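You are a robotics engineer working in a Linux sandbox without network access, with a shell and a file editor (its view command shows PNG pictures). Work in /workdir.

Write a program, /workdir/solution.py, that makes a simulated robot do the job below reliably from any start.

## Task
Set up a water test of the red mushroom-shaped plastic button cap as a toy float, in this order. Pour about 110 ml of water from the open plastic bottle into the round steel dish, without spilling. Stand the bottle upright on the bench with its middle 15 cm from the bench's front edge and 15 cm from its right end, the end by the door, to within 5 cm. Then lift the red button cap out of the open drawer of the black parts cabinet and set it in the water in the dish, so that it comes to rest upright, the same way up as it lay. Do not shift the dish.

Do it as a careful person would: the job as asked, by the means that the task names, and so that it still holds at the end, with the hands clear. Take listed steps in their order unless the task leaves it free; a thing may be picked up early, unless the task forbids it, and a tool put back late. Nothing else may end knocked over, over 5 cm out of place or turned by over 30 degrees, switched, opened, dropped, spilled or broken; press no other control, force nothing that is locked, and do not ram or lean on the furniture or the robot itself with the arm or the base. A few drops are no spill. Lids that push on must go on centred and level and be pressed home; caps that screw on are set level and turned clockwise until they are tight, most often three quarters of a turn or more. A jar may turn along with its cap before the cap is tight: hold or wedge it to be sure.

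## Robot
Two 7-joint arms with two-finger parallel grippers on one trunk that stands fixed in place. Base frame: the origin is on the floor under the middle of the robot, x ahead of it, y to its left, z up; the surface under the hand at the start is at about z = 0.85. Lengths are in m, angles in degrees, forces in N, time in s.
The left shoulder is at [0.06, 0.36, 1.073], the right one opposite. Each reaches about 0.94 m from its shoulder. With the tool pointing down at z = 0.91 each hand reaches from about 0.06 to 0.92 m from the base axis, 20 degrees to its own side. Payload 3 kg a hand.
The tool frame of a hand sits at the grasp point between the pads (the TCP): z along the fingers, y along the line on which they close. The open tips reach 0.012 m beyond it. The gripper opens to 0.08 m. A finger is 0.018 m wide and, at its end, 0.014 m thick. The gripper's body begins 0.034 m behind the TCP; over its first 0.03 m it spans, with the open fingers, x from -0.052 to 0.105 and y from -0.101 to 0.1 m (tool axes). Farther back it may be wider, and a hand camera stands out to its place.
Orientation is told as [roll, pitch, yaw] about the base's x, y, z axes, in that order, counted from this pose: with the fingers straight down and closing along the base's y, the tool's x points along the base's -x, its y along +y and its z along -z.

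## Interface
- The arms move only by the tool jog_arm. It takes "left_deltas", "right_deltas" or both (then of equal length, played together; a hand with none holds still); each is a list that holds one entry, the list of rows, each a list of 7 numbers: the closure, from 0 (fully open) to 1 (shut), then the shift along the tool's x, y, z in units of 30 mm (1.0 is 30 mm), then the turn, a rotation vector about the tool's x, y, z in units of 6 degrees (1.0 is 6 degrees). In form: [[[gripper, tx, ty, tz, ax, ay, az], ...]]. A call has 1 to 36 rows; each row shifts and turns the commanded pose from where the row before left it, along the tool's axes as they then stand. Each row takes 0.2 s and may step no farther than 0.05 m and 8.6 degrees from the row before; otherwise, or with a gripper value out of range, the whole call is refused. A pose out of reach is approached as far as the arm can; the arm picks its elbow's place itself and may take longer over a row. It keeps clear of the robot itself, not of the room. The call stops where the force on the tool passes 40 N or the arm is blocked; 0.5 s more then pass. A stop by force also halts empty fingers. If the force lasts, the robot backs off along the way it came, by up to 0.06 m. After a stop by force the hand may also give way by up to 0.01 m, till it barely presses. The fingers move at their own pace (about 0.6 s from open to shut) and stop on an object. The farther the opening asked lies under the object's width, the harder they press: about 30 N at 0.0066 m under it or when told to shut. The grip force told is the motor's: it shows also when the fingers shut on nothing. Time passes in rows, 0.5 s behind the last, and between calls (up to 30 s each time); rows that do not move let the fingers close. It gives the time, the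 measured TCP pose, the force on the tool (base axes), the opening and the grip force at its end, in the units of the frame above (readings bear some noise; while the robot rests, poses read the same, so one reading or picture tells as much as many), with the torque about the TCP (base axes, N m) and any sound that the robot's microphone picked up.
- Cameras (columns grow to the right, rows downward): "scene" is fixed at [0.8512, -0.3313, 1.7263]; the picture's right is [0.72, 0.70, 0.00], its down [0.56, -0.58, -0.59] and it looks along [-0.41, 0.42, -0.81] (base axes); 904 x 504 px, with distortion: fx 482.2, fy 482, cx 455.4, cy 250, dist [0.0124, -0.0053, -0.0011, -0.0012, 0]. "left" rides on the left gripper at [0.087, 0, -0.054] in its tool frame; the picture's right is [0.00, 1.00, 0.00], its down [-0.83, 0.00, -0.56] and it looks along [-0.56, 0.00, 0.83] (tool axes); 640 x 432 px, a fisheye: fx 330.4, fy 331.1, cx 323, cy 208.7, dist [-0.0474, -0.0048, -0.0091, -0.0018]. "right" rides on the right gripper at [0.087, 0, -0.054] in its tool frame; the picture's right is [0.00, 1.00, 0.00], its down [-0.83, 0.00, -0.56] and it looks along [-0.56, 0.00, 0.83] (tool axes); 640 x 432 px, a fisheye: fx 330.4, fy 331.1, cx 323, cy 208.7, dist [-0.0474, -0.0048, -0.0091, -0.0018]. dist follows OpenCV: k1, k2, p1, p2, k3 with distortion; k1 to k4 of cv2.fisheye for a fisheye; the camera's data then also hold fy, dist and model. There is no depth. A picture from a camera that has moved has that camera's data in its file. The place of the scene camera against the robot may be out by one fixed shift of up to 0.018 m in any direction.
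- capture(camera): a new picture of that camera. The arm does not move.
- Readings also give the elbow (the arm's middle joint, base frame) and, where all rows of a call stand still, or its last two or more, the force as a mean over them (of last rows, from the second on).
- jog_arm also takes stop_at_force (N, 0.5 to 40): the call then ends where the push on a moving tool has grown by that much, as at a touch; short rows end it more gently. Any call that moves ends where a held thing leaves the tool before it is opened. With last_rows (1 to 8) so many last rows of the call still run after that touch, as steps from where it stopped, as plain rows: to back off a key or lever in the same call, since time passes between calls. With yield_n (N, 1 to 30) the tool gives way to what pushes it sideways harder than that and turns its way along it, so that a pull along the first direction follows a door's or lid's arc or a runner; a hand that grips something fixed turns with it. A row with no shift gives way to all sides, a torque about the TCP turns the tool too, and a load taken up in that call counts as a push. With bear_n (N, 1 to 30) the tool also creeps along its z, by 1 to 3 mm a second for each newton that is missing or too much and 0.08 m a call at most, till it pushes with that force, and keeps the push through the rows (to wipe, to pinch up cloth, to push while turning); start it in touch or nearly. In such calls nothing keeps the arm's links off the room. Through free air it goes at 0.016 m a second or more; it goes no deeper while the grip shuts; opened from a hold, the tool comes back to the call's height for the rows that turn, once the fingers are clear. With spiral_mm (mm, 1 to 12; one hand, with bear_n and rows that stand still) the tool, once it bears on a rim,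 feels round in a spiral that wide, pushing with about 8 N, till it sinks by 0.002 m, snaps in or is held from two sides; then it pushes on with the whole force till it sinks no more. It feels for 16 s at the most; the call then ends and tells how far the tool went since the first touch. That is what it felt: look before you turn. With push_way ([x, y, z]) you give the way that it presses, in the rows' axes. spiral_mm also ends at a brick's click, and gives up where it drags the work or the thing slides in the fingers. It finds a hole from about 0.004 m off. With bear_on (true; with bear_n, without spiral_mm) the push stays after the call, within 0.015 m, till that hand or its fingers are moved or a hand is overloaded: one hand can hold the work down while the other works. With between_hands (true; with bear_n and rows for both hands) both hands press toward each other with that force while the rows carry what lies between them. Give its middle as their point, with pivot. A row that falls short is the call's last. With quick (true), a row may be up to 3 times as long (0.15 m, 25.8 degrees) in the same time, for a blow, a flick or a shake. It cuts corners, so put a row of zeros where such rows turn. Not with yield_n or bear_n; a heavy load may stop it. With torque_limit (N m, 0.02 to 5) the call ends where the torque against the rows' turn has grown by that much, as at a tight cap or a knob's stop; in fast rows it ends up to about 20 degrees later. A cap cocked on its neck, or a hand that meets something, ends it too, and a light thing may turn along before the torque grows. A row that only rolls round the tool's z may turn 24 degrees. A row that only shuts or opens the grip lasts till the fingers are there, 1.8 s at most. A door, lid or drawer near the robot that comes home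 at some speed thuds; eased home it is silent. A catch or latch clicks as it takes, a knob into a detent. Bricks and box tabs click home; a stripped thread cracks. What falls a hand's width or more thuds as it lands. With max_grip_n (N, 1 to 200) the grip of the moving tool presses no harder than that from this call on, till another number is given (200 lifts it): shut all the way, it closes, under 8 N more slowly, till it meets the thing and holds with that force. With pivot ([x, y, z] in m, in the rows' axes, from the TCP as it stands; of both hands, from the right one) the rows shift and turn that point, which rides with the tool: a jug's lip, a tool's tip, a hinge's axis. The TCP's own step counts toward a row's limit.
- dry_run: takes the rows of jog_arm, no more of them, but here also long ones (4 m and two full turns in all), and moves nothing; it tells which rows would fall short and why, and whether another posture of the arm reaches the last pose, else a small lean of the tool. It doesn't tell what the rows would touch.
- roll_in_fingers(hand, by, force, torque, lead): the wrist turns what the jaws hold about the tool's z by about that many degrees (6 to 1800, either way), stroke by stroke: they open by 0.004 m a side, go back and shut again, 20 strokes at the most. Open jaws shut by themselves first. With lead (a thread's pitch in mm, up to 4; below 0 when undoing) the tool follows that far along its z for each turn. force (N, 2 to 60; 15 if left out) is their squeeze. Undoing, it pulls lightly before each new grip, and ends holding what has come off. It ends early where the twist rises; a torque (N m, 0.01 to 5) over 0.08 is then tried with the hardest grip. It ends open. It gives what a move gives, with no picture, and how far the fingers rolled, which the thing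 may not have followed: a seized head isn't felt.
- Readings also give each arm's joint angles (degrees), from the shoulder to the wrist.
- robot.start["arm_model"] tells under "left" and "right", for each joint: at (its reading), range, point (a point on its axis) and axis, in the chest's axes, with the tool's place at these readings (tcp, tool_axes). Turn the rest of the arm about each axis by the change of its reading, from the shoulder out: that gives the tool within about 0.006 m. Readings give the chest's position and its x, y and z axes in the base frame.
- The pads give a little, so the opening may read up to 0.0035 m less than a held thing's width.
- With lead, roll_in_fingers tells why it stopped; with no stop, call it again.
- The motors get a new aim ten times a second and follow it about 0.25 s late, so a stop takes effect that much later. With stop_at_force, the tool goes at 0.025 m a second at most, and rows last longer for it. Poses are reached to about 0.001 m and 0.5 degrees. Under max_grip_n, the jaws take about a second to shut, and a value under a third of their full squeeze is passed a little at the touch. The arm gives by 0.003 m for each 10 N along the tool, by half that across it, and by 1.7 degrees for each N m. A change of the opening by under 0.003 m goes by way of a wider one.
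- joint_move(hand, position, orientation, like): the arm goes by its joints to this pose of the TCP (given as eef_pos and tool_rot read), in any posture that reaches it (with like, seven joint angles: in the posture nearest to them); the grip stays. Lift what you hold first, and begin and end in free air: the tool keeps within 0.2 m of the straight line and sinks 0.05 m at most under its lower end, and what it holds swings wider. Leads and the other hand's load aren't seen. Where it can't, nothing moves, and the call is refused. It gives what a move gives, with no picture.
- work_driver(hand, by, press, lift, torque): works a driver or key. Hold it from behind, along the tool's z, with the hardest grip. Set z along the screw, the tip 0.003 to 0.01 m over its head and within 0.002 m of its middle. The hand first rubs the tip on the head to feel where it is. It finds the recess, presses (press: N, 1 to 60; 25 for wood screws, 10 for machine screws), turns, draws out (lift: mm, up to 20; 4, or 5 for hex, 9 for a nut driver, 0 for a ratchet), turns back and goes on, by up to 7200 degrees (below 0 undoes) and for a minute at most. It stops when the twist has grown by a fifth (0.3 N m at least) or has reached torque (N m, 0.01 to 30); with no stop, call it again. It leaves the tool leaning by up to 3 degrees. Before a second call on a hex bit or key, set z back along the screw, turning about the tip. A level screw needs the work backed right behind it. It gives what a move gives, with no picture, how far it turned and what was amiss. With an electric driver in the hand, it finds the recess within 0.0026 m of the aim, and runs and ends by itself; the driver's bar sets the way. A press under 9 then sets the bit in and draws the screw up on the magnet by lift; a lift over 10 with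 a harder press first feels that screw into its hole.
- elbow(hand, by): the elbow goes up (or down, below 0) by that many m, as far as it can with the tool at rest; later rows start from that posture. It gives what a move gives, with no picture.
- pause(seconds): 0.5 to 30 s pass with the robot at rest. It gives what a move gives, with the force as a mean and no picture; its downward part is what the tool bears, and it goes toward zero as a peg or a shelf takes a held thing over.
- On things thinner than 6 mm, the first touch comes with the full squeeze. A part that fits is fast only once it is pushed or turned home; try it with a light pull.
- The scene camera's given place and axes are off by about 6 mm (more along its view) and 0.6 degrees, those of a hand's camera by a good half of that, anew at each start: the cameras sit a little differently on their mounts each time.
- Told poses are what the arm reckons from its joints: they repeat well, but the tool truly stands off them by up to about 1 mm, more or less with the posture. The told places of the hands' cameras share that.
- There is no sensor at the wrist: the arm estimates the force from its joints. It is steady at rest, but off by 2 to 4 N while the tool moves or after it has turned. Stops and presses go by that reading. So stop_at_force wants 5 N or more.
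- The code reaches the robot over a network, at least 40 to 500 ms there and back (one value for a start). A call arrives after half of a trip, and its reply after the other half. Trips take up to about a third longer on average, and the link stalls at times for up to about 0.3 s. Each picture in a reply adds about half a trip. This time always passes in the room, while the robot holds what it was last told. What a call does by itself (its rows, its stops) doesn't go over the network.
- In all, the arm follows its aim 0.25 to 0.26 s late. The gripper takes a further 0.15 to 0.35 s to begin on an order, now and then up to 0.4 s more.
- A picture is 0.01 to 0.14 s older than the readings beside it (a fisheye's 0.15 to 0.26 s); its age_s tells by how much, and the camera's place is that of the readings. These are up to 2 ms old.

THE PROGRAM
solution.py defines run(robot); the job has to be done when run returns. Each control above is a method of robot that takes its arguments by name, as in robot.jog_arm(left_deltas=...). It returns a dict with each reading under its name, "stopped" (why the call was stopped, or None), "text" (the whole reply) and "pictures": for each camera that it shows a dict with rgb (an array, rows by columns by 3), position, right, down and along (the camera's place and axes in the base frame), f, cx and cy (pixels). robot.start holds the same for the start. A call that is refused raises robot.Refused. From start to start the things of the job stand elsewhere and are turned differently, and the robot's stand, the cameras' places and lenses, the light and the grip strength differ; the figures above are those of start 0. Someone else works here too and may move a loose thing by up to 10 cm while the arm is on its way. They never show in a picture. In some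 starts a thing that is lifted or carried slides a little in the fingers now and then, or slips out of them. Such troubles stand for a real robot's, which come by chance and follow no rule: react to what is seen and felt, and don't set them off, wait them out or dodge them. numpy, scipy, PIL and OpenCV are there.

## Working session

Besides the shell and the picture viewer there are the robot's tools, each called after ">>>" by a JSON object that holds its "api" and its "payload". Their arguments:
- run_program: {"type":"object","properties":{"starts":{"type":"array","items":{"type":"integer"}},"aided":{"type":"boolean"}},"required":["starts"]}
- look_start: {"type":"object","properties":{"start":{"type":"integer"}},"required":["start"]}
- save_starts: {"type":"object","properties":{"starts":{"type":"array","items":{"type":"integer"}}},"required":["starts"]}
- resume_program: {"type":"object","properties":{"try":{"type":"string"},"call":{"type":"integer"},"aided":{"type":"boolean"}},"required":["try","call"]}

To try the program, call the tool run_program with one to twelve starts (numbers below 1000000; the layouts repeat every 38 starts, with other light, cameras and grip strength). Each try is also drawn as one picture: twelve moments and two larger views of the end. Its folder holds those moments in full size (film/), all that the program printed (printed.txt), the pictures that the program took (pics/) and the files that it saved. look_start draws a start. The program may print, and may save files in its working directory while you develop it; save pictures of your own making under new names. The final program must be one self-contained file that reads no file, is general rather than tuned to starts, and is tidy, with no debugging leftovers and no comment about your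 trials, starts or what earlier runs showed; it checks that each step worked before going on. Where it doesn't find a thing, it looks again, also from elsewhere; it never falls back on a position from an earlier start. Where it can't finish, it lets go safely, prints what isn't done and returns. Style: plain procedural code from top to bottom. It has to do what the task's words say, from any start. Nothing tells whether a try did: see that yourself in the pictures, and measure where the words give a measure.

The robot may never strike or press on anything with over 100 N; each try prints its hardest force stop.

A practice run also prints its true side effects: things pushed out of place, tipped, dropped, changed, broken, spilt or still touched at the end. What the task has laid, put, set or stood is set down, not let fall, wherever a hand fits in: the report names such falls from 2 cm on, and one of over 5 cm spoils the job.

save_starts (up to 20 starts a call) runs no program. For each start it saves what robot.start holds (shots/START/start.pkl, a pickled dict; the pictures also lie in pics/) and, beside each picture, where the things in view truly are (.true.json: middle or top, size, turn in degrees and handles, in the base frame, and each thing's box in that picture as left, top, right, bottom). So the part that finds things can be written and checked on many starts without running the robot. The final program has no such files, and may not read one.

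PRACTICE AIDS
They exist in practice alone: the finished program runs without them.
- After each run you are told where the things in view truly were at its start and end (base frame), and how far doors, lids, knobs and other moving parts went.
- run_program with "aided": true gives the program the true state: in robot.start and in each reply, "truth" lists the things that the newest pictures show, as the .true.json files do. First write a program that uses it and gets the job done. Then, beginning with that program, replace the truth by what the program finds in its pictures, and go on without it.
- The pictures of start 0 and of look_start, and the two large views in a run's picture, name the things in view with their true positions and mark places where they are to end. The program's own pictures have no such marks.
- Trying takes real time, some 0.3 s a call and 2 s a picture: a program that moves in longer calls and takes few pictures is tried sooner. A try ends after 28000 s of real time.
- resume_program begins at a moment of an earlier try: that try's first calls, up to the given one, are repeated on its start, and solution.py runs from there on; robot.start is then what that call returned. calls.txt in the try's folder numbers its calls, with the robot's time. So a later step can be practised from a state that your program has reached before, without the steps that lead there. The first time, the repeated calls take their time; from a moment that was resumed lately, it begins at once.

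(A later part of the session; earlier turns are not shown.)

>>> {"api": "run_program", "payload": {"starts": [74,75,76,78,80,83,84,86,87,89,92,93], "aided": true}}

```text
start 74: the program ran to its end; ended at 236 s after 94 calls; force stops 0; side effects: none; picture: runs/027_start74/film.png
truly, at the start (base frame, m): distilled water bottle middle [0.282, -0.114, 0.929], turned -88.0 degrees; parts dish middle [0.439, 0.241, 0.867], turned 83.0 degrees; bench front strip top [0.36, 0.6, 0.85], turned -90.0 degrees; mushroom button cap middle [0.827, -0.029, 0.907], turned -90.0 degrees; lid middle [0.55, -0.23, 0.858], turned -90.0 degrees; gears drawer middle [0.969, 0.239, 1.157], slid to 0.0 (shut 0.0, open 0.118); fifth-lowest-row third-from-left drawer middle [0.969, 0.239, 1.112], slid to 0.0 (shut 0.0, open 0.118); fifth-lowest-row second-from-left drawer middle [0.969, 0.299, 1.112], slid to 0.0 (shut 0.0, open 0.118); wire drawer middle [0.968, 0.21, 1.2], slid to 0.0 (shut 0.0, open 0.118); boards drawer middle [0.968, 0.329, 1.2], slid to 0.0 (shut 0.0, open 0.118); fifth-lowest-row fourth-from-left drawer middle [0.969, 0.18, 1.112], slid to 0.0 (shut 0.0, open 0.118); fourth-lowest-row third-from-left drawer middle [0.969, 0.239, 1.067], slid to 0.0 (shut 0.0, open 0.118); battery pack middle [0.591, 0.512, 0.896], turned -90.0 degrees; fourth-lowest-row second-from-left drawer middle [0.969, 0.299, 1.067], slid to 0.0 (shut 0.0, open 0.118); fifth-lowest-row far-left drawer middle [0.969, 0.359, 1.112], slid to 0.0 (shut 0.0, open 0.118); fourth-lowest-row fourth-from-left drawer middle [0.969, 0.18, 1.067], slid to 0.0 (shut 0.0, open 0.118)
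truly, at the end (base frame, m): distilled water bottle middle [0.381, -0.222, 0.929], turned 168.0 degrees; parts dish middle [0.439, 0.241, 0.867], turned 83.0 degrees; bench front strip top [0.36, 0.6, 0.85], turned -90.0 degrees; mushroom button cap middle [0.445, 0.241, 0.868], turned -98.0 degrees; sweep button middle [0.537, 0.508, 0.883], slid to -0.0 (shut 0.0, open 0.003); battery pack middle [0.591, 0.512, 0.896], turned -90.0 degrees; servo tester switch middle [0.537, 0.544, 0.882], turned to -12.0 degrees (shut -12.0, open 12.0); alcohol dispenser dish middle [0.55, 0.9, 0.95], slid to -0.0 (shut 0.0, open 0.007); servo angle dial middle [0.541, 0.588, 0.889], turned to -0.0 degrees (shut -90.0, open 90.0); servo tester middle [0.565, 0.55, 0.884], turned -90.0 degrees; jumper wire middle [0.506, 0.628, 0.852], turned 50.0 degrees; servo horn middle [0.599, 0.578, 0.921], turned to -0.0 degrees (shut -92.0, open 92.0); jumper wire middle [0.528, 0.752, 0.852], turned -55.0 degrees; flux brush middle [0.538, 0.825, 0.866], turned -32.0 degrees; practice board middle [0.57, 0.69, 0.858], turned -86.0 degrees; alcohol dispenser middle [0.55, 0.9, 0.894], turned -90.0 degrees
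truly, parts that move: gears drawer slides from 0 (shut) to 118 (open) mm: 0 at the start, 0 to 0 on the way, 0 at the end; fifth-lowest-row third-from-left drawer slides from 0 (shut) to 118 (open) mm: 0 at the start, 0 to 0 on the way, 0 at the end; fifth-lowest-row second-from-left drawer slides from 0 (shut) to 118 (open) mm: 0 at the start, 0 to 0 on the way, 0 at the end; wire drawer slides from 0 (shut) to 118 (open) mm: 0 at the start, 0 to 0 on the way, 0 at the end; boards drawer slides from 0 (shut) to 118 (open) mm: 0 at the start, 0 to 0 on the way, 0 at the end; fifth-lowest-row fourth-from-left drawer slides from 0 (shut) to 118 (open) mm: 0 at the start, 0 to 0 on the way, 0 at the end; fourth-lowest-row third-from-left drawer slides from 0 (shut) to 118 (open) mm: 0 at the start, 0 to 0 on the way, 0 at the end; fourth-lowest-row second-from-left drawer slides from 0 (shut) to 118 (open) mm: 0 at the start, 0 to 0 on the way, 0 at the end
Poured 106 ml.
Done.

start 75: the program ran to its end; ended at 225 s after 94 calls; force stops 0; side effects: none; picture: runs/027_start75/film.png
truly, at the start (base frame, m): distilled water bottle middle [0.551, 0.088, 0.929], turned 38.0 degrees; parts dish middle [0.388, 0.193, 0.867], turned 36.0 degrees; bench front strip top [0.41, 0.6, 0.85], turned -90.0 degrees; mushroom button cap middle [0.877, -0.029, 0.907], turned -90.0 degrees; lid middle [0.6, -0.23, 0.858], turned -90.0 degrees; small motor middle [0.974, -0.048, 1.153], turned -87.0 degrees; breadboard middle [1.0, -0.029, 1.195], turned -96.0 degrees; sweep button middle [0.587, 0.508, 0.883], slid to -0.0 (shut 0.0, open 0.003); motors drawer middle [1.019, -0.059, 1.157], slid to 0.0 (shut 0.0, open 0.118); fifth-lowest-row far-right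 drawer middle [1.015, -0.059, 1.112], slid to 0.004 (shut 0.0, open 0.118); proto drawer middle [1.018, -0.029, 1.2], slid to 0.0 (shut 0.0, open 0.118); battery pack middle [0.641, 0.512, 0.896], turned -90.0 degrees
truly, at the end (base frame, m): distilled water bottle middle [0.43, -0.218, 0.929], turned -2.0 degrees; parts dish middle [0.388, 0.193, 0.867], turned 36.0 degrees; bench front strip top [0.41, 0.6, 0.85], turned -90.0 degrees; mushroom button cap middle [0.394, 0.195, 0.867], turned -90.0 degrees; sweep button middle [0.587, 0.508, 0.883], slid to -0.0 (shut 0.0, open 0.003); jumper wire middle [0.557, 0.628, 0.852], turned 50.0 degrees; alcohol dispenser dish middle [0.6, 0.9, 0.95], slid to -0.0 (shut 0.0, open 0.007); servo angle dial middle [0.591, 0.588, 0.889], turned to -0.0 degrees (shut -90.0, open 90.0); jumper wire middle [0.579, 0.751, 0.852], turned -55.0 degrees; battery pack middle [0.641, 0.512, 0.896], turned -90.0 degrees
truly, parts that move: sweep button slides from 0 (shut) to 3 (open) mm: -0 at the start, -0 to -0 on the way, -0 at the end; motors drawer slides from 0 (shut) to 118 (open) mm: 0 at the start, 0 to 0 on the way, 0 at the end; fifth-lowest-row far-right drawer slides from 0 (shut) to 118 (open) mm: 4 at the start, 4 to 4 on the way, 4 at the end; proto drawer slides from 0 (shut) to 118 (open) mm: 0 at the start, 0 to 0 on the way, 0 at the end; wire drawer slides from 0 (shut) to 118 (open) mm: 0 at the start, 0 to 0 on the way, 0 at the end; caps drawer slides from 0 (shut) to 118 (open) mm: 0 at the start, 0 to 0 on the way, 0 at the end; gears drawer slides from 0 (shut) to 118 (open) mm: 0 at the start, 0 to 0 on the way, 0 at the end; fifth-lowest-row fourth-from-left drawer slides from 0 (shut) to 118 (open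) mm: 0 at the start, 0 to 0 on the way, 0 at the end
Poured 110 ml.
Done.

start 76: the program ran to its end; ended at 288 s after 106 calls; force stops 0; side effects: none; picture: runs/027_start76/film.png
truly, at the start (base frame, m): distilled water bottle middle [0.744, -0.124, 0.929], turned 151.0 degrees; parts dish middle [0.377, 0.228, 0.867], turned 145.0 degrees; bench front strip top [0.41, 0.65, 0.85], turned -90.0 degrees; mushroom button cap middle [0.877, 0.021, 0.907], turned -90.0 degrees; lid middle [0.6, -0.18, 0.858], turned -90.0 degrees; sweep button middle [0.587, 0.558, 0.883], slid to -0.0 (shut 0.0, open 0.003); battery pack middle [0.641, 0.562, 0.896], turned -90.0 degrees
truly, at the end (base frame, m): distilled water bottle middle [0.433, -0.164, 0.929], turned 171.0 degrees; parts dish middle [0.377, 0.228, 0.867], turned 145.0 degrees; bench front strip top [0.41, 0.65, 0.85], turned -90.0 degrees; mushroom button cap middle [0.378, 0.235, 0.868], turned -10.0 degrees; sweep button middle [0.587, 0.558, 0.883], slid to -0.0 (shut 0.0, open 0.003)
truly, parts that move: sweep button slides from 0 (shut) to 3 (open) mm: -0 at the start, -0 to -0 on the way, -0 at the end; caps drawer slides from 0 (shut) to 118 (open) mm: 0 at the start, 0 to 0 on the way, 0 at the end; servos drawer slides from 0 (shut) to 118 (open) mm: 0 at the start, 0 to 0 on the way, 0 at the end; wire drawer slides from 0 (shut) to 118 (open) mm: 0 at the start, 0 to 0 on the way, 0 at the end; batteries drawer slides from 0 (shut) to 118 (open) mm: 0 at the start, 0 to 0 on the way, 0 at the end; fifth-lowest-row fourth-from-left drawer slides from 0 (shut) to 118 (open) mm: 0 at the start, 0 to 0 on the way, 0 at the end; fifth-lowest-row fifth-from-left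 drawer slides from 0 (shut) to 118 (open) mm: 0 at the start, 0 to 0 on the way, 0 at the end; gears drawer slides from 0 (shut) to 118 (open) mm: 0 at the start, 0 to 0 on the way, 0 at the end
Poured 115 ml.
Done.

start 78: the program ran to its end; ended at 350 s after 140 calls; force stops 0; side effects: none; picture: runs/027_start78/film.png
truly, at the start (base frame, m): distilled water bottle middle [0.452, -0.109, 0.929], turned 75.0 degrees; parts dish middle [0.329, 0.126, 0.867], turned 140.0 degrees; bench front strip top [0.36, 0.75, 0.85], turned -90.0 degrees; mushroom button cap middle [0.827, 0.121, 0.907], turned -90.0 degrees; lid middle [0.55, -0.08, 0.858], turned -90.0 degrees; motors drawer middle [0.969, 0.091, 1.157], slid to 0.0 (shut 0.0, open 0.118); fifth-lowest-row far-right drawer middle [0.965, 0.091, 1.112], slid to 0.004 (shut 0.0, open 0.118); light switch middle [1.055, -0.094, 1.111], turned to 26.0 degrees (shut -26.0, open 26.0)
truly, at the end (base frame, m): distilled water bottle middle [0.377, -0.075, 0.929], turned -4.0 degrees; parts dish middle [0.329, 0.126, 0.867], turned 140.0 degrees; mushroom button cap middle [0.33, 0.133, 0.869], turned -10.0 degrees; lid middle [0.55, -0.08, 0.858], turned -90.0 degrees
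truly, parts that move: motors drawer slides from 0 (shut) to 118 (open) mm: 0 at the start, 0 to 0 on the way, 0 at the end; fifth-lowest-row far-right drawer slides from 0 (shut) to 118 (open) mm: 4 at the start, 4 to 4 on the way, 4 at the end; light switch turns from -26 (shut) to 26 (open) degrees: 26 at the start, 26 to 26 on the way, 26 at the end; batteries drawer slides from 0 (shut) to 118 (open) mm: 0 at the start, 0 to 0 on the way, 0 at the end; bolts drawer slides from 0 (shut) to 118 (open) mm: 0 at the start, 0 to 0 on the way, 0 at the end; proto drawer slides from 0 (shut) to 118 (open) mm: 0 at the start, 0 to 0 on the way, 0 at the end; nuts drawer slides from 0 (shut) to 118 (open) mm: 0 at the start, 0 to 0 on the way, 0 at the end; servos drawer slides from 0 (shut) to 118 (open) mm: 0 at the start, 0 to 0 on the way, 0 at the end
Setback: the bottle slid in the fingers and needs a new grip.
Poured 112 ml.
Done.

start 80: the program ran to its end; ended at 384 s after 139 calls; force stops 0; side effects: none; picture: runs/027_start80/film.png
truly, at the start (base frame, m): distilled water bottle middle [0.709, -0.112, 0.929], turned -102.0 degrees; parts dish middle [0.445, 0.373, 0.867], turned 158.0 degrees; bench front strip top [0.41, 0.65, 0.85], turned -90.0 degrees; mushroom button cap middle [0.877, 0.021, 0.907], turned -90.0 degrees; lid middle [0.6, -0.18, 0.858], turned -90.0 degrees; sweep button middle [0.587, 0.558, 0.883], slid to -0.0 (shut 0.0, open 0.003); battery pack middle [0.641, 0.562, 0.896], turned -90.0 degrees; servo tester switch middle [0.587, 0.594, 0.882], turned to -12.0 degrees (shut -12.0, open 12.0); servo horn middle [0.649, 0.628, 0.921], turned to -0.0 degrees (shut -92.0, open 92.0); servo tester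 middle [0.615, 0.6, 0.884], turned -90.0 degrees; servo angle dial middle [0.591, 0.638, 0.889], turned to -0.0 degrees (shut -90.0, open 90.0)
truly, at the end (base frame, m): distilled water bottle middle [0.429, -0.172, 0.929], turned -76.0 degrees; parts dish middle [0.445, 0.373, 0.867], turned 158.0 degrees; mushroom button cap middle [0.444, 0.375, 0.868], turned -84.0 degrees
truly, parts that move: sweep button slides from 0 (shut) to 3 (open) mm: -0 at the start, -0 to -0 on the way, -0 at the end; servo tester switch turns from -12 (shut) to 12 (open) degrees: -12 at the start, -12 to -12 on the way, -12 at the end; servo horn turns from -92 (shut) to 92 (open) degrees: -0 at the start, -0 to -0 on the way, -0 at the end; servo angle dial turns from -90 (shut) to 90 (open) degrees: -0 at the start, -0 to -0 on the way, -0 at the end; servos drawer slides from 0 (shut) to 118 (open) mm: 0 at the start, 0 to 0 on the way, 0 at the end; caps drawer slides from 0 (shut) to 118 (open) mm: 0 at the start, 0 to 0 on the way, 0 at the end; batteries drawer slides from 0 (shut) to 118 (open) mm: 0 at the start, 0 to 0 on the way, 0 at the end; wire drawer slides from 0 (shut) to 118 (open) mm: 0 at the start, 0 to 0 on the way, 0 at the end
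Setback: the bottle was not seen in the fingers.
Poured 121 ml.
Setback: the cap slipped out of the fingers.
Done.

start 83: the program ran to its end; ended at 260 s after 95 calls; force stops 0; side effects: none; picture: runs/027_start83/film.png
truly, at the start (base frame, m): distilled water bottle middle [0.608, 0.094, 0.929], turned -117.0 degrees; parts dish middle [0.39, -0.05, 0.867], turned -36.0 degrees; bench front strip top [0.41, 0.6, 0.85], turned -90.0 degrees; mushroom button cap middle [0.877, -0.029, 0.907], turned -90.0 degrees; lid middle [0.6, -0.23, 0.858], turned -90.0 degrees
truly, at the end (base frame, m): distilled water bottle middle [0.427, -0.229, 0.929], turned -117.0 degrees; parts dish middle [0.39, -0.05, 0.867], turned -36.0 degrees; bench front strip top [0.41, 0.6, 0.85], turned -90.0 degrees; mushroom button cap middle [0.399, -0.05, 0.867], turned -99.0 degrees; lid middle [0.6, -0.23, 0.858], turned -90.0 degrees; jumper wire middle [0.556, 0.628, 0.852], turned 50.0 degrees; alcohol dispenser dish middle [0.6, 0.9, 0.95], slid to -0.0 (shut 0.0, open 0.007); servo angle dial middle [0.591, 0.588, 0.889], turned to -0.0 degrees (shut -90.0, open 90.0)
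truly, parts that move: sweep button slides from 0 (shut) to 3 (open) mm: -0 at the start, -0 to -0 on the way, -0 at the end; wire drawer slides from 0 (shut) to 118 (open) mm: 0 at the start, 0 to 0 on the way, 0 at the end; caps drawer slides from 0 (shut) to 118 (open) mm: 0 at the start, 0 to 0 on the way, 0 at the end; gears drawer slides from 0 (shut) to 118 (open) mm: 0 at the start, 0 to 0 on the way, 0 at the end; fifth-lowest-row fourth-from-left drawer slides from 0 (shut) to 118 (open) mm: 0 at the start, 0 to 0 on the way, 0 at the end; fifth-lowest-row third-from-left drawer slides from 0 (shut) to 118 (open) mm: 0 at the start, 0 to 0 on the way, 0 at the end; servos drawer slides from 0 (shut) to 118 (open) mm: 0 at the start, 0 to 0 on the way, 0 at the end; terminals drawer slides from 0 (shut) to 118 (open) mm: 0 at the start, 0 to 0 on the way, 0 at the end
Poured 112 ml.
Done.

start 84: the program ran to its end; ended at 708 s after 255 calls; force stops 0; side effects: button red was dropped, not set down; mushroom button cap was let fall 15 cm into its place; picture: runs/027_start84/film.png
truly, at the start (base frame, m): distilled water bottle middle [0.654, -0.352, 0.929], turned -86.0 degrees; parts dish middle [0.395, 0.064, 0.867], turned -137.0 degrees; bench front strip top [0.41, 0.55, 0.85], turned -90.0 degrees; mushroom button cap middle [0.877, -0.079, 0.907], turned -90.0 degrees; lid middle [0.6, -0.28, 0.858], turned -90.0 degrees; wire drawer middle [1.018, 0.159, 1.2], slid to 0.0 (shut 0.0, open 0.118); caps drawer middle [1.019, 0.13, 1.157], slid to 0.0 (shut 0.0, open 0.118); servos drawer middle [1.019, 0.07, 1.157], slid to 0.0 (shut 0.0, open 0.118); batteries drawer middle [1.018, 0.04, 1.2], slid to 0.0 (shut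 0.0, open 0.118); fifth-lowest-row fourth-from-left drawer middle [1.019, 0.13, 1.112], slid to 0.0 (shut 0.0, open 0.118); fifth-lowest-row fifth-from-left drawer middle [1.019, 0.07, 1.112], slid to 0.0 (shut 0.0, open 0.118); gears drawer middle [1.019, 0.189, 1.157], slid to 0.0 (shut 0.0, open 0.118); bolts drawer middle [1.019, 0.01, 1.157], slid to 0.0 (shut 0.0, open 0.118); fifth-lowest-row third-from-left drawer middle [1.019, 0.189, 1.112], slid to 0.0 (shut 0.0, open 0.118); fifth-lowest-row sixth-from-left drawer middle [1.019, 0.01, 1.112], slid to 0.0 (shut 0.0, open 0.118); fourth-lowest-row fourth-from-left drawer middle [1.019, 0.13, 1.067], slid to 0.0 (shut 0.0, open 0.118)
truly, at the end (base frame, m): distilled water bottle middle [0.429, -0.272, 0.929], turned -84.0 degrees; parts dish middle [0.395, 0.064, 0.867], turned -137.0 degrees; bench front strip top [0.41, 0.55, 0.85], turned -90.0 degrees; mushroom button cap middle [0.417, 0.055, 0.868], turned -97.0 degrees; project box middle [0.877, -0.077, 0.886], turned -90.0 degrees; bottom-row far-right drawer middle [0.903, -0.079, 0.889], slid to 0.1151 (shut 0.0, open 0.118); batteries drawer middle [1.018, 0.04, 1.2], slid to 0.0 (shut 0.0, open 0.118); small motor middle [0.934, -0.093, 0.881], turned -10.0 degrees; fifth-lowest-row far-right drawer middle [1.015, -0.109, 1.112], slid to 0.004 (shut 0.0, open 0.118); third-lowest-row far-right drawer middle [1.018, -0.079, 1.011], slid to 0.0 (shut 0.0, open 0.118); fourth-lowest-row far-right drawer middle [1.019, -0.109, 1.067], slid to 0.0 (shut 0.0, open 0.118); proto drawer middle [1.018, -0.079, 1.2], slid to 0.0 (shut 0.0, open 0.118); parts cabinet middle [1.03, 0.1, 1.049], turned -90.0 degrees; motors drawer middle [1.019, -0.109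, 1.157], slid to 0.0 (shut 0.0, open 0.118); second-lowest-row centre-right drawer middle [1.018, 0.04, 0.95], slid to 0.0 (shut 0.0, open 0.118); wire drawer middle [1.018, 0.159, 1.2], slid to 0.0 (shut 0.0, open 0.118)
truly, parts that move: wire drawer slides from 0 (shut) to 118 (open) mm: 0 at the start, 0 to 0 on the way, 0 at the end; caps drawer slides from 0 (shut) to 118 (open) mm: 0 at the start, 0 to 0 on the way, 0 at the end; servos drawer slides from 0 (shut) to 118 (open) mm: 0 at the start, 0 to 0 on the way, 0 at the end; batteries drawer slides from 0 (shut) to 118 (open) mm: 0 at the start, 0 to 0 on the way, 0 at the end; fifth-lowest-row fourth-from-left drawer slides from 0 (shut) to 118 (open) mm: 0 at the start, 0 to 0 on the way, 0 at the end; fifth-lowest-row fifth-from-left drawer slides from 0 (shut) to 118 (open) mm: 0 at the start, 0 to 0 on the way, 0 at the end; gears drawer slides from 0 (shut) to 118 (open) mm: 0 at the start, 0 to 0 on the way, 0 at the end; bolts drawer slides from 0 (shut) to 118 (open) mm: 0 at the start, 0 to 0 on the way, 0 at the end
Setback: the bottle slipped out of the fingers.
Setback: the bottle slid in the fingers and needs a new grip.
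Poured 114 ml.
Setback: the cap slipped out of the fingers.
Setback: the cap slipped out of the fingers.
Setback: the cap slipped out of the fingers.
Setback: the cap was not seen where it lay.
Setback: the dish was not seen where it stood.
Setback: the dish was not seen where it stood.
Setback: the dish was not seen where it stood.
Setback: the left arm was stopped (stopped in row 14 (left hand): the held thing left the tool; the commanded pose is now the measured one).
Setback: the cap slipped out of the fingers.
Not done: floating the cap.

start 86: the program ran to its end; ended at 435 s after 181 calls; force stops 0; side effects: none; picture: runs/027_start86/film.png
truly, at the start (base frame, m): distilled water bottle middle [0.574, -0.052, 0.929], turned 24.0 degrees; parts dish middle [0.418, -0.094, 0.867], turned 96.0 degrees; bench front strip top [0.41, 0.55, 0.85], turned -90.0 degrees; mushroom button cap middle [0.877, -0.079, 0.907], turned -90.0 degrees; lid middle [0.6, -0.28, 0.858], turned -90.0 degrees
truly, at the end (base frame, m): distilled water bottle middle [0.433, -0.276, 0.929], turned 4.0 degrees; parts dish middle [0.418, -0.094, 0.867], turned 96.0 degrees; bench front strip top [0.41, 0.55, 0.85], turned -90.0 degrees; mushroom button cap middle [0.428, -0.097, 0.867], turned -101.0 degrees; lid middle [0.6, -0.28, 0.858], turned -90.0 degrees; alcohol dispenser dish middle [0.6, 0.85, 0.95], slid to -0.0 (shut 0.0, open 0.007); flux brush middle [0.588, 0.775, 0.866], turned -32.0 degrees; jumper wire middle [0.556, 0.578, 0.852], turned 50.0 degrees
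truly, parts that move: sweep button slides from 0 (shut) to 3 (open) mm: -0 at the start, -0 to -0 on the way, -0 at the end; servo tester switch turns from -12 (shut) to 12 (open) degrees: -12 at the start, -12 to -12 on the way, -12 at the end; servo horn turns from -92 (shut) to 92 (open) degrees: -0 at the start, -0 to -0 on the way, -0 at the end; servo angle dial turns from -90 (shut) to 90 (open) degrees: -0 at the start, -0 to -0 on the way, -0 at the end; alcohol dispenser dish slides from 0 (shut) to 7 (open) mm: -0 at the start, -0 to -0 on the way, -0 at the end; motors drawer slides from 0 (shut) to 118 (open) mm: 0 at the start, 0 to 0 on the way, 0 at the end; fifth-lowest-row far-right drawer slides from 0 (shut) to 118 (open) mm: 4 at the start, 4 to 4 on the way, 4 at the end; bottom-row far-right drawer slides from 0 (shut) to 118 (open) mm: 115 at the start, 114.5 to 115.2 on the way, 115.2 at the end
Setback: the bottle slid in the fingers and needs a new grip.
Setback: the bottle slipped out of the fingers.
Poured 104 ml.
Done.

start 87: the program ran to its end; ended at 404 s after 169 calls; force stops 0; side effects: none; picture: runs/027_start87/film.png
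truly, at the start (base frame, m): distilled water bottle middle [0.475, -0.158, 0.929], turned -48.0 degrees; parts dish middle [0.45, 0.212, 0.867], turned -109.0 degrees; bench front strip top [0.41, 0.65, 0.85], turned -90.0 degrees; mushroom button cap middle [0.877, 0.021, 0.907], turned -90.0 degrees; lid middle [0.6, -0.18, 0.858], turned -90.0 degrees; sweep button middle [0.587, 0.558, 0.883], slid to -0.0 (shut 0.0, open 0.003); battery pack middle [0.641, 0.562, 0.896], turned -90.0 degrees
truly, at the end (base frame, m): distilled water bottle middle [0.427, -0.17, 0.929], turned -115.0 degrees; parts dish middle [0.45, 0.212, 0.867], turned -109.0 degrees; bench front strip top [0.41, 0.65, 0.85], turned -90.0 degrees; mushroom button cap middle [0.453, 0.221, 0.868], turned -16.0 degrees; sweep button middle [0.587, 0.558, 0.883], slid to -0.0 (shut 0.0, open 0.003); battery pack middle [0.641, 0.562, 0.896], turned -90.0 degrees
truly, parts that move: sweep button slides from 0 (shut) to 3 (open) mm: -0 at the start, -0 to -0 on the way, -0 at the end; caps drawer slides from 0 (shut) to 118 (open) mm: 0 at the start, 0 to 0 on the way, 0 at the end; servos drawer slides from 0 (shut) to 118 (open) mm: 0 at the start, 0 to 0 on the way, 0 at the end; wire drawer slides from 0 (shut) to 118 (open) mm: 0 at the start, 0 to 0 on the way, 0 at the end; batteries drawer slides from 0 (shut) to 118 (open) mm: 0 at the start, 0 to 0 on the way, 0 at the end; fifth-lowest-row fourth-from-left drawer slides from 0 (shut) to 118 (open) mm: 0 at the start, 0 to 0 on the way, 0 at the end; fifth-lowest-row fifth-from-left drawer slides from 0 (shut) to 118 (open) mm: 0 at the start, 0 to 0 on the way, 0 at the end; gears drawer slides from 0 (shut) to 118 (open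) mm: 0 at the start, 0 to 0 on the way, 0 at the end
Setback: the bottle slid in the fingers and needs a new grip.
Setback: the bottle slid in the fingers and needs a new grip.
Poured 116 ml.
Done.

start 89: the program ran to its end; ended at 235 s after 91 calls; force stops 0; side effects: none; picture: runs/027_start89/film.png
truly, at the start (base frame, m): distilled water bottle middle [0.335, -0.102, 0.929], turned -150.0 degrees; parts dish middle [0.457, 0.232, 0.867], turned -132.0 degrees; bench front strip top [0.41, 0.6, 0.85], turned -90.0 degrees; mushroom button cap middle [0.877, -0.029, 0.907], turned -90.0 degrees; sweep button middle [0.587, 0.508, 0.883], slid to -0.0 (shut 0.0, open 0.003); battery pack middle [0.641, 0.512, 0.896], turned -90.0 degrees; lid middle [0.6, -0.23, 0.858], turned -90.0 degrees; servo tester switch middle [0.587, 0.544, 0.882], turned to -12.0 degrees (shut -12.0, open 12.0); servo horn middle [0.649, 0.578, 0.921], turned to -0.0 degrees (shut -92.0, open 92.0); servo tester middle [0.615, 0.55, 0.884], turned -90.0 degrees; servo angle dial middle [0.591, 0.588, 0.889], turned to -0.0 degrees (shut -90.0, open 90.0); jumper wire middle [0.557, 0.628, 0.852], turned 50.0 degrees; practice board middle [0.62, 0.69, 0.858], turned -86.0 degrees
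truly, at the end (base frame, m): distilled water bottle middle [0.429, -0.234, 0.929], turned 109.0 degrees; parts dish middle [0.457, 0.232, 0.867], turned -132.0 degrees; bench front strip top [0.41, 0.6, 0.85], turned -90.0 degrees; mushroom button cap middle [0.462, 0.234, 0.867], turned -90.0 degrees; sweep button middle [0.587, 0.508, 0.883], slid to -0.0 (shut 0.0, open 0.003); battery pack middle [0.641, 0.512, 0.896], turned -90.0 degrees; servo tester switch middle [0.587, 0.544, 0.882], turned to -12.0 degrees (shut -12.0, open 12.0); servo tester middle [0.615, 0.55, 0.884], turned -90.0 degrees; servo horn middle [0.649, 0.578, 0.921], turned to -0.0 degrees (shut -92.0, open 92.0); servo angle dial middle [0.591, 0.588, 0.889], turned to -0.0 degrees (shut -90.0, open 90.0); jumper wire middle [0.557, 0.628, 0.852], turned 50.0 degrees; alcohol dispenser dish middle [0.6, 0.9, 0.95], slid to -0.0 (shut 0.0, open 0.007)
truly, parts that move: sweep button slides from 0 (shut) to 3 (open) mm: -0 at the start, -0 to -0 on the way, -0 at the end; servo tester switch turns from -12 (shut) to 12 (open) degrees: -12 at the start, -12 to -12 on the way, -12 at the end; servo horn turns from -92 (shut) to 92 (open) degrees: -0 at the start, -0 to -0 on the way, -0 at the end; servo angle dial turns from -90 (shut) to 90 (open) degrees: -0 at the start, -0 to -0 on the way, -0 at the end; wire drawer slides from 0 (shut) to 118 (open) mm: 0 at the start, 0 to 0 on the way, 0 at the end; fifth-lowest-row third-from-left drawer slides from 0 (shut) to 118 (open) mm: 0 at the start, 0 to 0 on the way, 0 at the end; alcohol dispenser dish slides from 0 (shut) to 7 (open) mm: -0 at the start, -0 to -0 on the way, -0 at the end; bottom-row far-right drawer slides from 0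 (shut) to 118 (open) mm: 115 at the start, 114.1 to 115 on the way, 114.7 at the end
Poured 106 ml.
Done.

start 92: the program ran to its end; ended at 254 s after 98 calls; force stops 0; side effects: none; picture: runs/027_start92/film.png
truly, at the start (base frame, m): distilled water bottle middle [0.571, -0.073, 0.929], turned -138.0 degrees; parts dish middle [0.472, 0.322, 0.867], turned -65.0 degrees; bench front strip top [0.36, 0.6, 0.85], turned -90.0 degrees; mushroom button cap middle [0.827, -0.029, 0.907], turned -90.0 degrees; lid middle [0.55, -0.23, 0.858], turned -90.0 degrees; battery pack middle [0.591, 0.512, 0.896], turned -90.0 degrees; sweep button middle [0.537, 0.508, 0.883], slid to -0.0 (shut 0.0, open 0.003); servo horn middle [0.599, 0.578, 0.921], turned to -0.0 degrees (shut -92.0, open 92.0); servo tester switch middle [0.537, 0.544, 0.882], turned to -12.0 degrees (shut -12.0, open 12.0); project box middle [0.827, -0.029, 0.886], turned -90.0 degrees; servo tester middle [0.565, 0.55, 0.884], turned -90.0 degrees; servo angle dial middle [0.541, 0.588, 0.889], turned to -0.0 degrees (shut -90.0, open 90.0); battery box middle [0.924, -0.021, 1.013], turned -91.0 degrees; bottom-row far-right drawer middle [0.853, -0.029, 0.889], slid to 0.115 (shut 0.0, open 0.118); breadboard middle [0.95, -0.029, 1.195], turned -96.0 degrees; fifth-lowest-row far-right drawer middle [0.965, -0.059, 1.112], slid to 0.004 (shut 0.0, open 0.118)
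truly, at the end (base frame, m): distilled water bottle middle [0.381, -0.222, 0.929], turned -107.0 degrees; parts dish middle [0.472, 0.322, 0.867], turned -65.0 degrees; bench front strip top [0.36, 0.6, 0.85], turned -90.0 degrees; mushroom button cap middle [0.479, 0.324, 0.868], turned -86.0 degrees; sweep button middle [0.537, 0.508, 0.883], slid to -0.0 (shut 0.0, open 0.003); battery pack middle [0.591, 0.512, 0.896], turned -90.0 degrees; servo tester switch middle [0.537, 0.544, 0.882], turned to -12.0 degrees (shut -12.0, open 12.0); servo horn middle [0.599, 0.578, 0.921], turned to -0.0 degrees (shut -92.0, open 92.0); servo tester middle [0.565, 0.55, 0.884], turned -90.0 degrees; servo angle dial middle [0.541, 0.588, 0.889], turned to -0.0 degrees (shut -90.0, open 90.0); jumper wire middle [0.507, 0.628, 0.852], turned 50.0 degrees; alcohol dispenser dish middle [0.55, 0.9, 0.95], slid to -0.0 (shut 0.0, open 0.007); jumper wire middle [0.529, 0.751, 0.852], turned -55.0 degrees; flux brush middle [0.538, 0.825, 0.866], turned -32.0 degrees; practice board middle [0.57, 0.69, 0.858], turned -86.0 degrees; alcohol dispenser middle [0.55, 0.9, 0.894], turned -90.0 degrees
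truly, parts that move: sweep button slides from 0 (shut) to 3 (open) mm: -0 at the start, -0 to -0 on the way, -0 at the end; servo horn turns from -92 (shut) to 92 (open) degrees: -0 at the start, -0 to -0 on the way, -0 at the end; servo tester switch turns from -12 (shut) to 12 (open) degrees: -12 at the start, -12 to -12 on the way, -12 at the end; servo angle dial turns from -90 (shut) to 90 (open) degrees: -0 at the start, -0 to -0 on the way, -0 at the end; bottom-row far-right drawer slides from 0 (shut) to 118 (open) mm: 115 at the start, 114.6 to 115 on the way, 114.7 at the end; fifth-lowest-row far-right drawer slides from 0 (shut) to 118 (open) mm: 4 at the start, 4 to 4 on the way, 4 at the end; wire drawer slides from 0 (shut) to 118 (open) mm: 0 at the start, 0 to 0 on the way, 0 at the end; caps drawer slides from 0 (shut) to 118 (open) mm: 0 at the start, 0 to 0 on the way, 0 at the end
Poured 118 ml.
Done.

start 93: the program ran to its end; ended at 228 s after 91 calls; force stops 0; side effects: none; picture: runs/027_start93/film.png
truly, at the start (base frame, m): distilled water bottle middle [0.436, -0.312, 0.929], turned 50.0 degrees; parts dish middle [0.355, 0.266, 0.867], turned 26.0 degrees; bench front strip top [0.41, 0.6, 0.85], turned -90.0 degrees; mushroom button cap middle [0.877, -0.029, 0.907], turned -90.0 degrees; lid middle [0.6, -0.23, 0.858], turned -90.0 degrees; sweep button middle [0.587, 0.508, 0.883], slid to -0.0 (shut 0.0, open 0.003); relay middle [0.96, -0.07, 1.11], turned -90.0 degrees; battery pack middle [0.641, 0.512, 0.896], turned -90.0 degrees; servo tester switch middle [0.587, 0.544, 0.882], turned to -12.0 degrees (shut -12.0, open 12.0); servo horn middle [0.649, 0.578, 0.921], turned to -0.0 degrees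 (shut -92.0, open 92.0); servo tester middle [0.615, 0.55, 0.884], turned -90.0 degrees; servo angle dial middle [0.591, 0.588, 0.889], turned to -0.0 degrees (shut -90.0, open 90.0); motors drawer middle [1.019, -0.059, 1.157], slid to 0.0 (shut 0.0, open 0.118); fifth-lowest-row far-right drawer middle [1.015, -0.059, 1.112], slid to 0.004 (shut 0.0, open 0.118); project box middle [0.877, -0.029, 0.886], turned -90.0 degrees
truly, at the end (base frame, m): distilled water bottle middle [0.425, -0.223, 0.929], turned -25.0 degrees; parts dish middle [0.355, 0.266, 0.867], turned 26.0 degrees; bench front strip top [0.41, 0.6, 0.85], turned -90.0 degrees; mushroom button cap middle [0.359, 0.267, 0.868], turned -65.0 degrees; sweep button middle [0.587, 0.508, 0.883], slid to -0.0 (shut 0.0, open 0.003); servo tester switch middle [0.587, 0.544, 0.882], turned to -12.0 degrees (shut -12.0, open 12.0); battery pack middle [0.641, 0.512, 0.896], turned -90.0 degrees; jumper wire middle [0.556, 0.628, 0.852], turned 50.0 degrees; alcohol dispenser dish middle [0.6, 0.9, 0.95], slid to -0.0 (shut 0.0, open 0.007); servo angle dial middle [0.591, 0.588, 0.889], turned to -0.0 degrees (shut -90.0, open 90.0); jumper wire middle [0.578, 0.752, 0.852], turned -55.0 degrees; servo tester middle [0.615, 0.55, 0.884], turned -90.0 degrees
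truly, parts that move: sweep button slides from 0 (shut) to 3 (open) mm: -0 at the start, -0 to -0 on the way, -0 at the end; servo tester switch turns from -12 (shut) to 12 (open) degrees: -12 at the start, -12 to -12 on the way, -12 at the end; servo horn turns from -92 (shut) to 92 (open) degrees: -0 at the start, -0 to -0 on the way, -0 at the end; servo angle dial turns from -90 (shut) to 90 (open) degrees: -0 at the start, -0 to -0 on the way, -0 at the end; motors drawer slides from 0 (shut) to 118 (open) mm: 0 at the start, 0 to 0 on the way, 0 at the end; fifth-lowest-row far-right drawer slides from 0 (shut) to 118 (open) mm: 4 at the start, 4 to 4 on the way, 4 at the end; wire drawer slides from 0 (shut) to 118 (open) mm: 0 at the start, 0 to 0 on the way, 0 at the end; caps drawer slides from 0 (shut) to 118 (open) mm: 0 at the start, 0 to 0 on the way, 0 at the end
Poured 104 ml.
Done.
```

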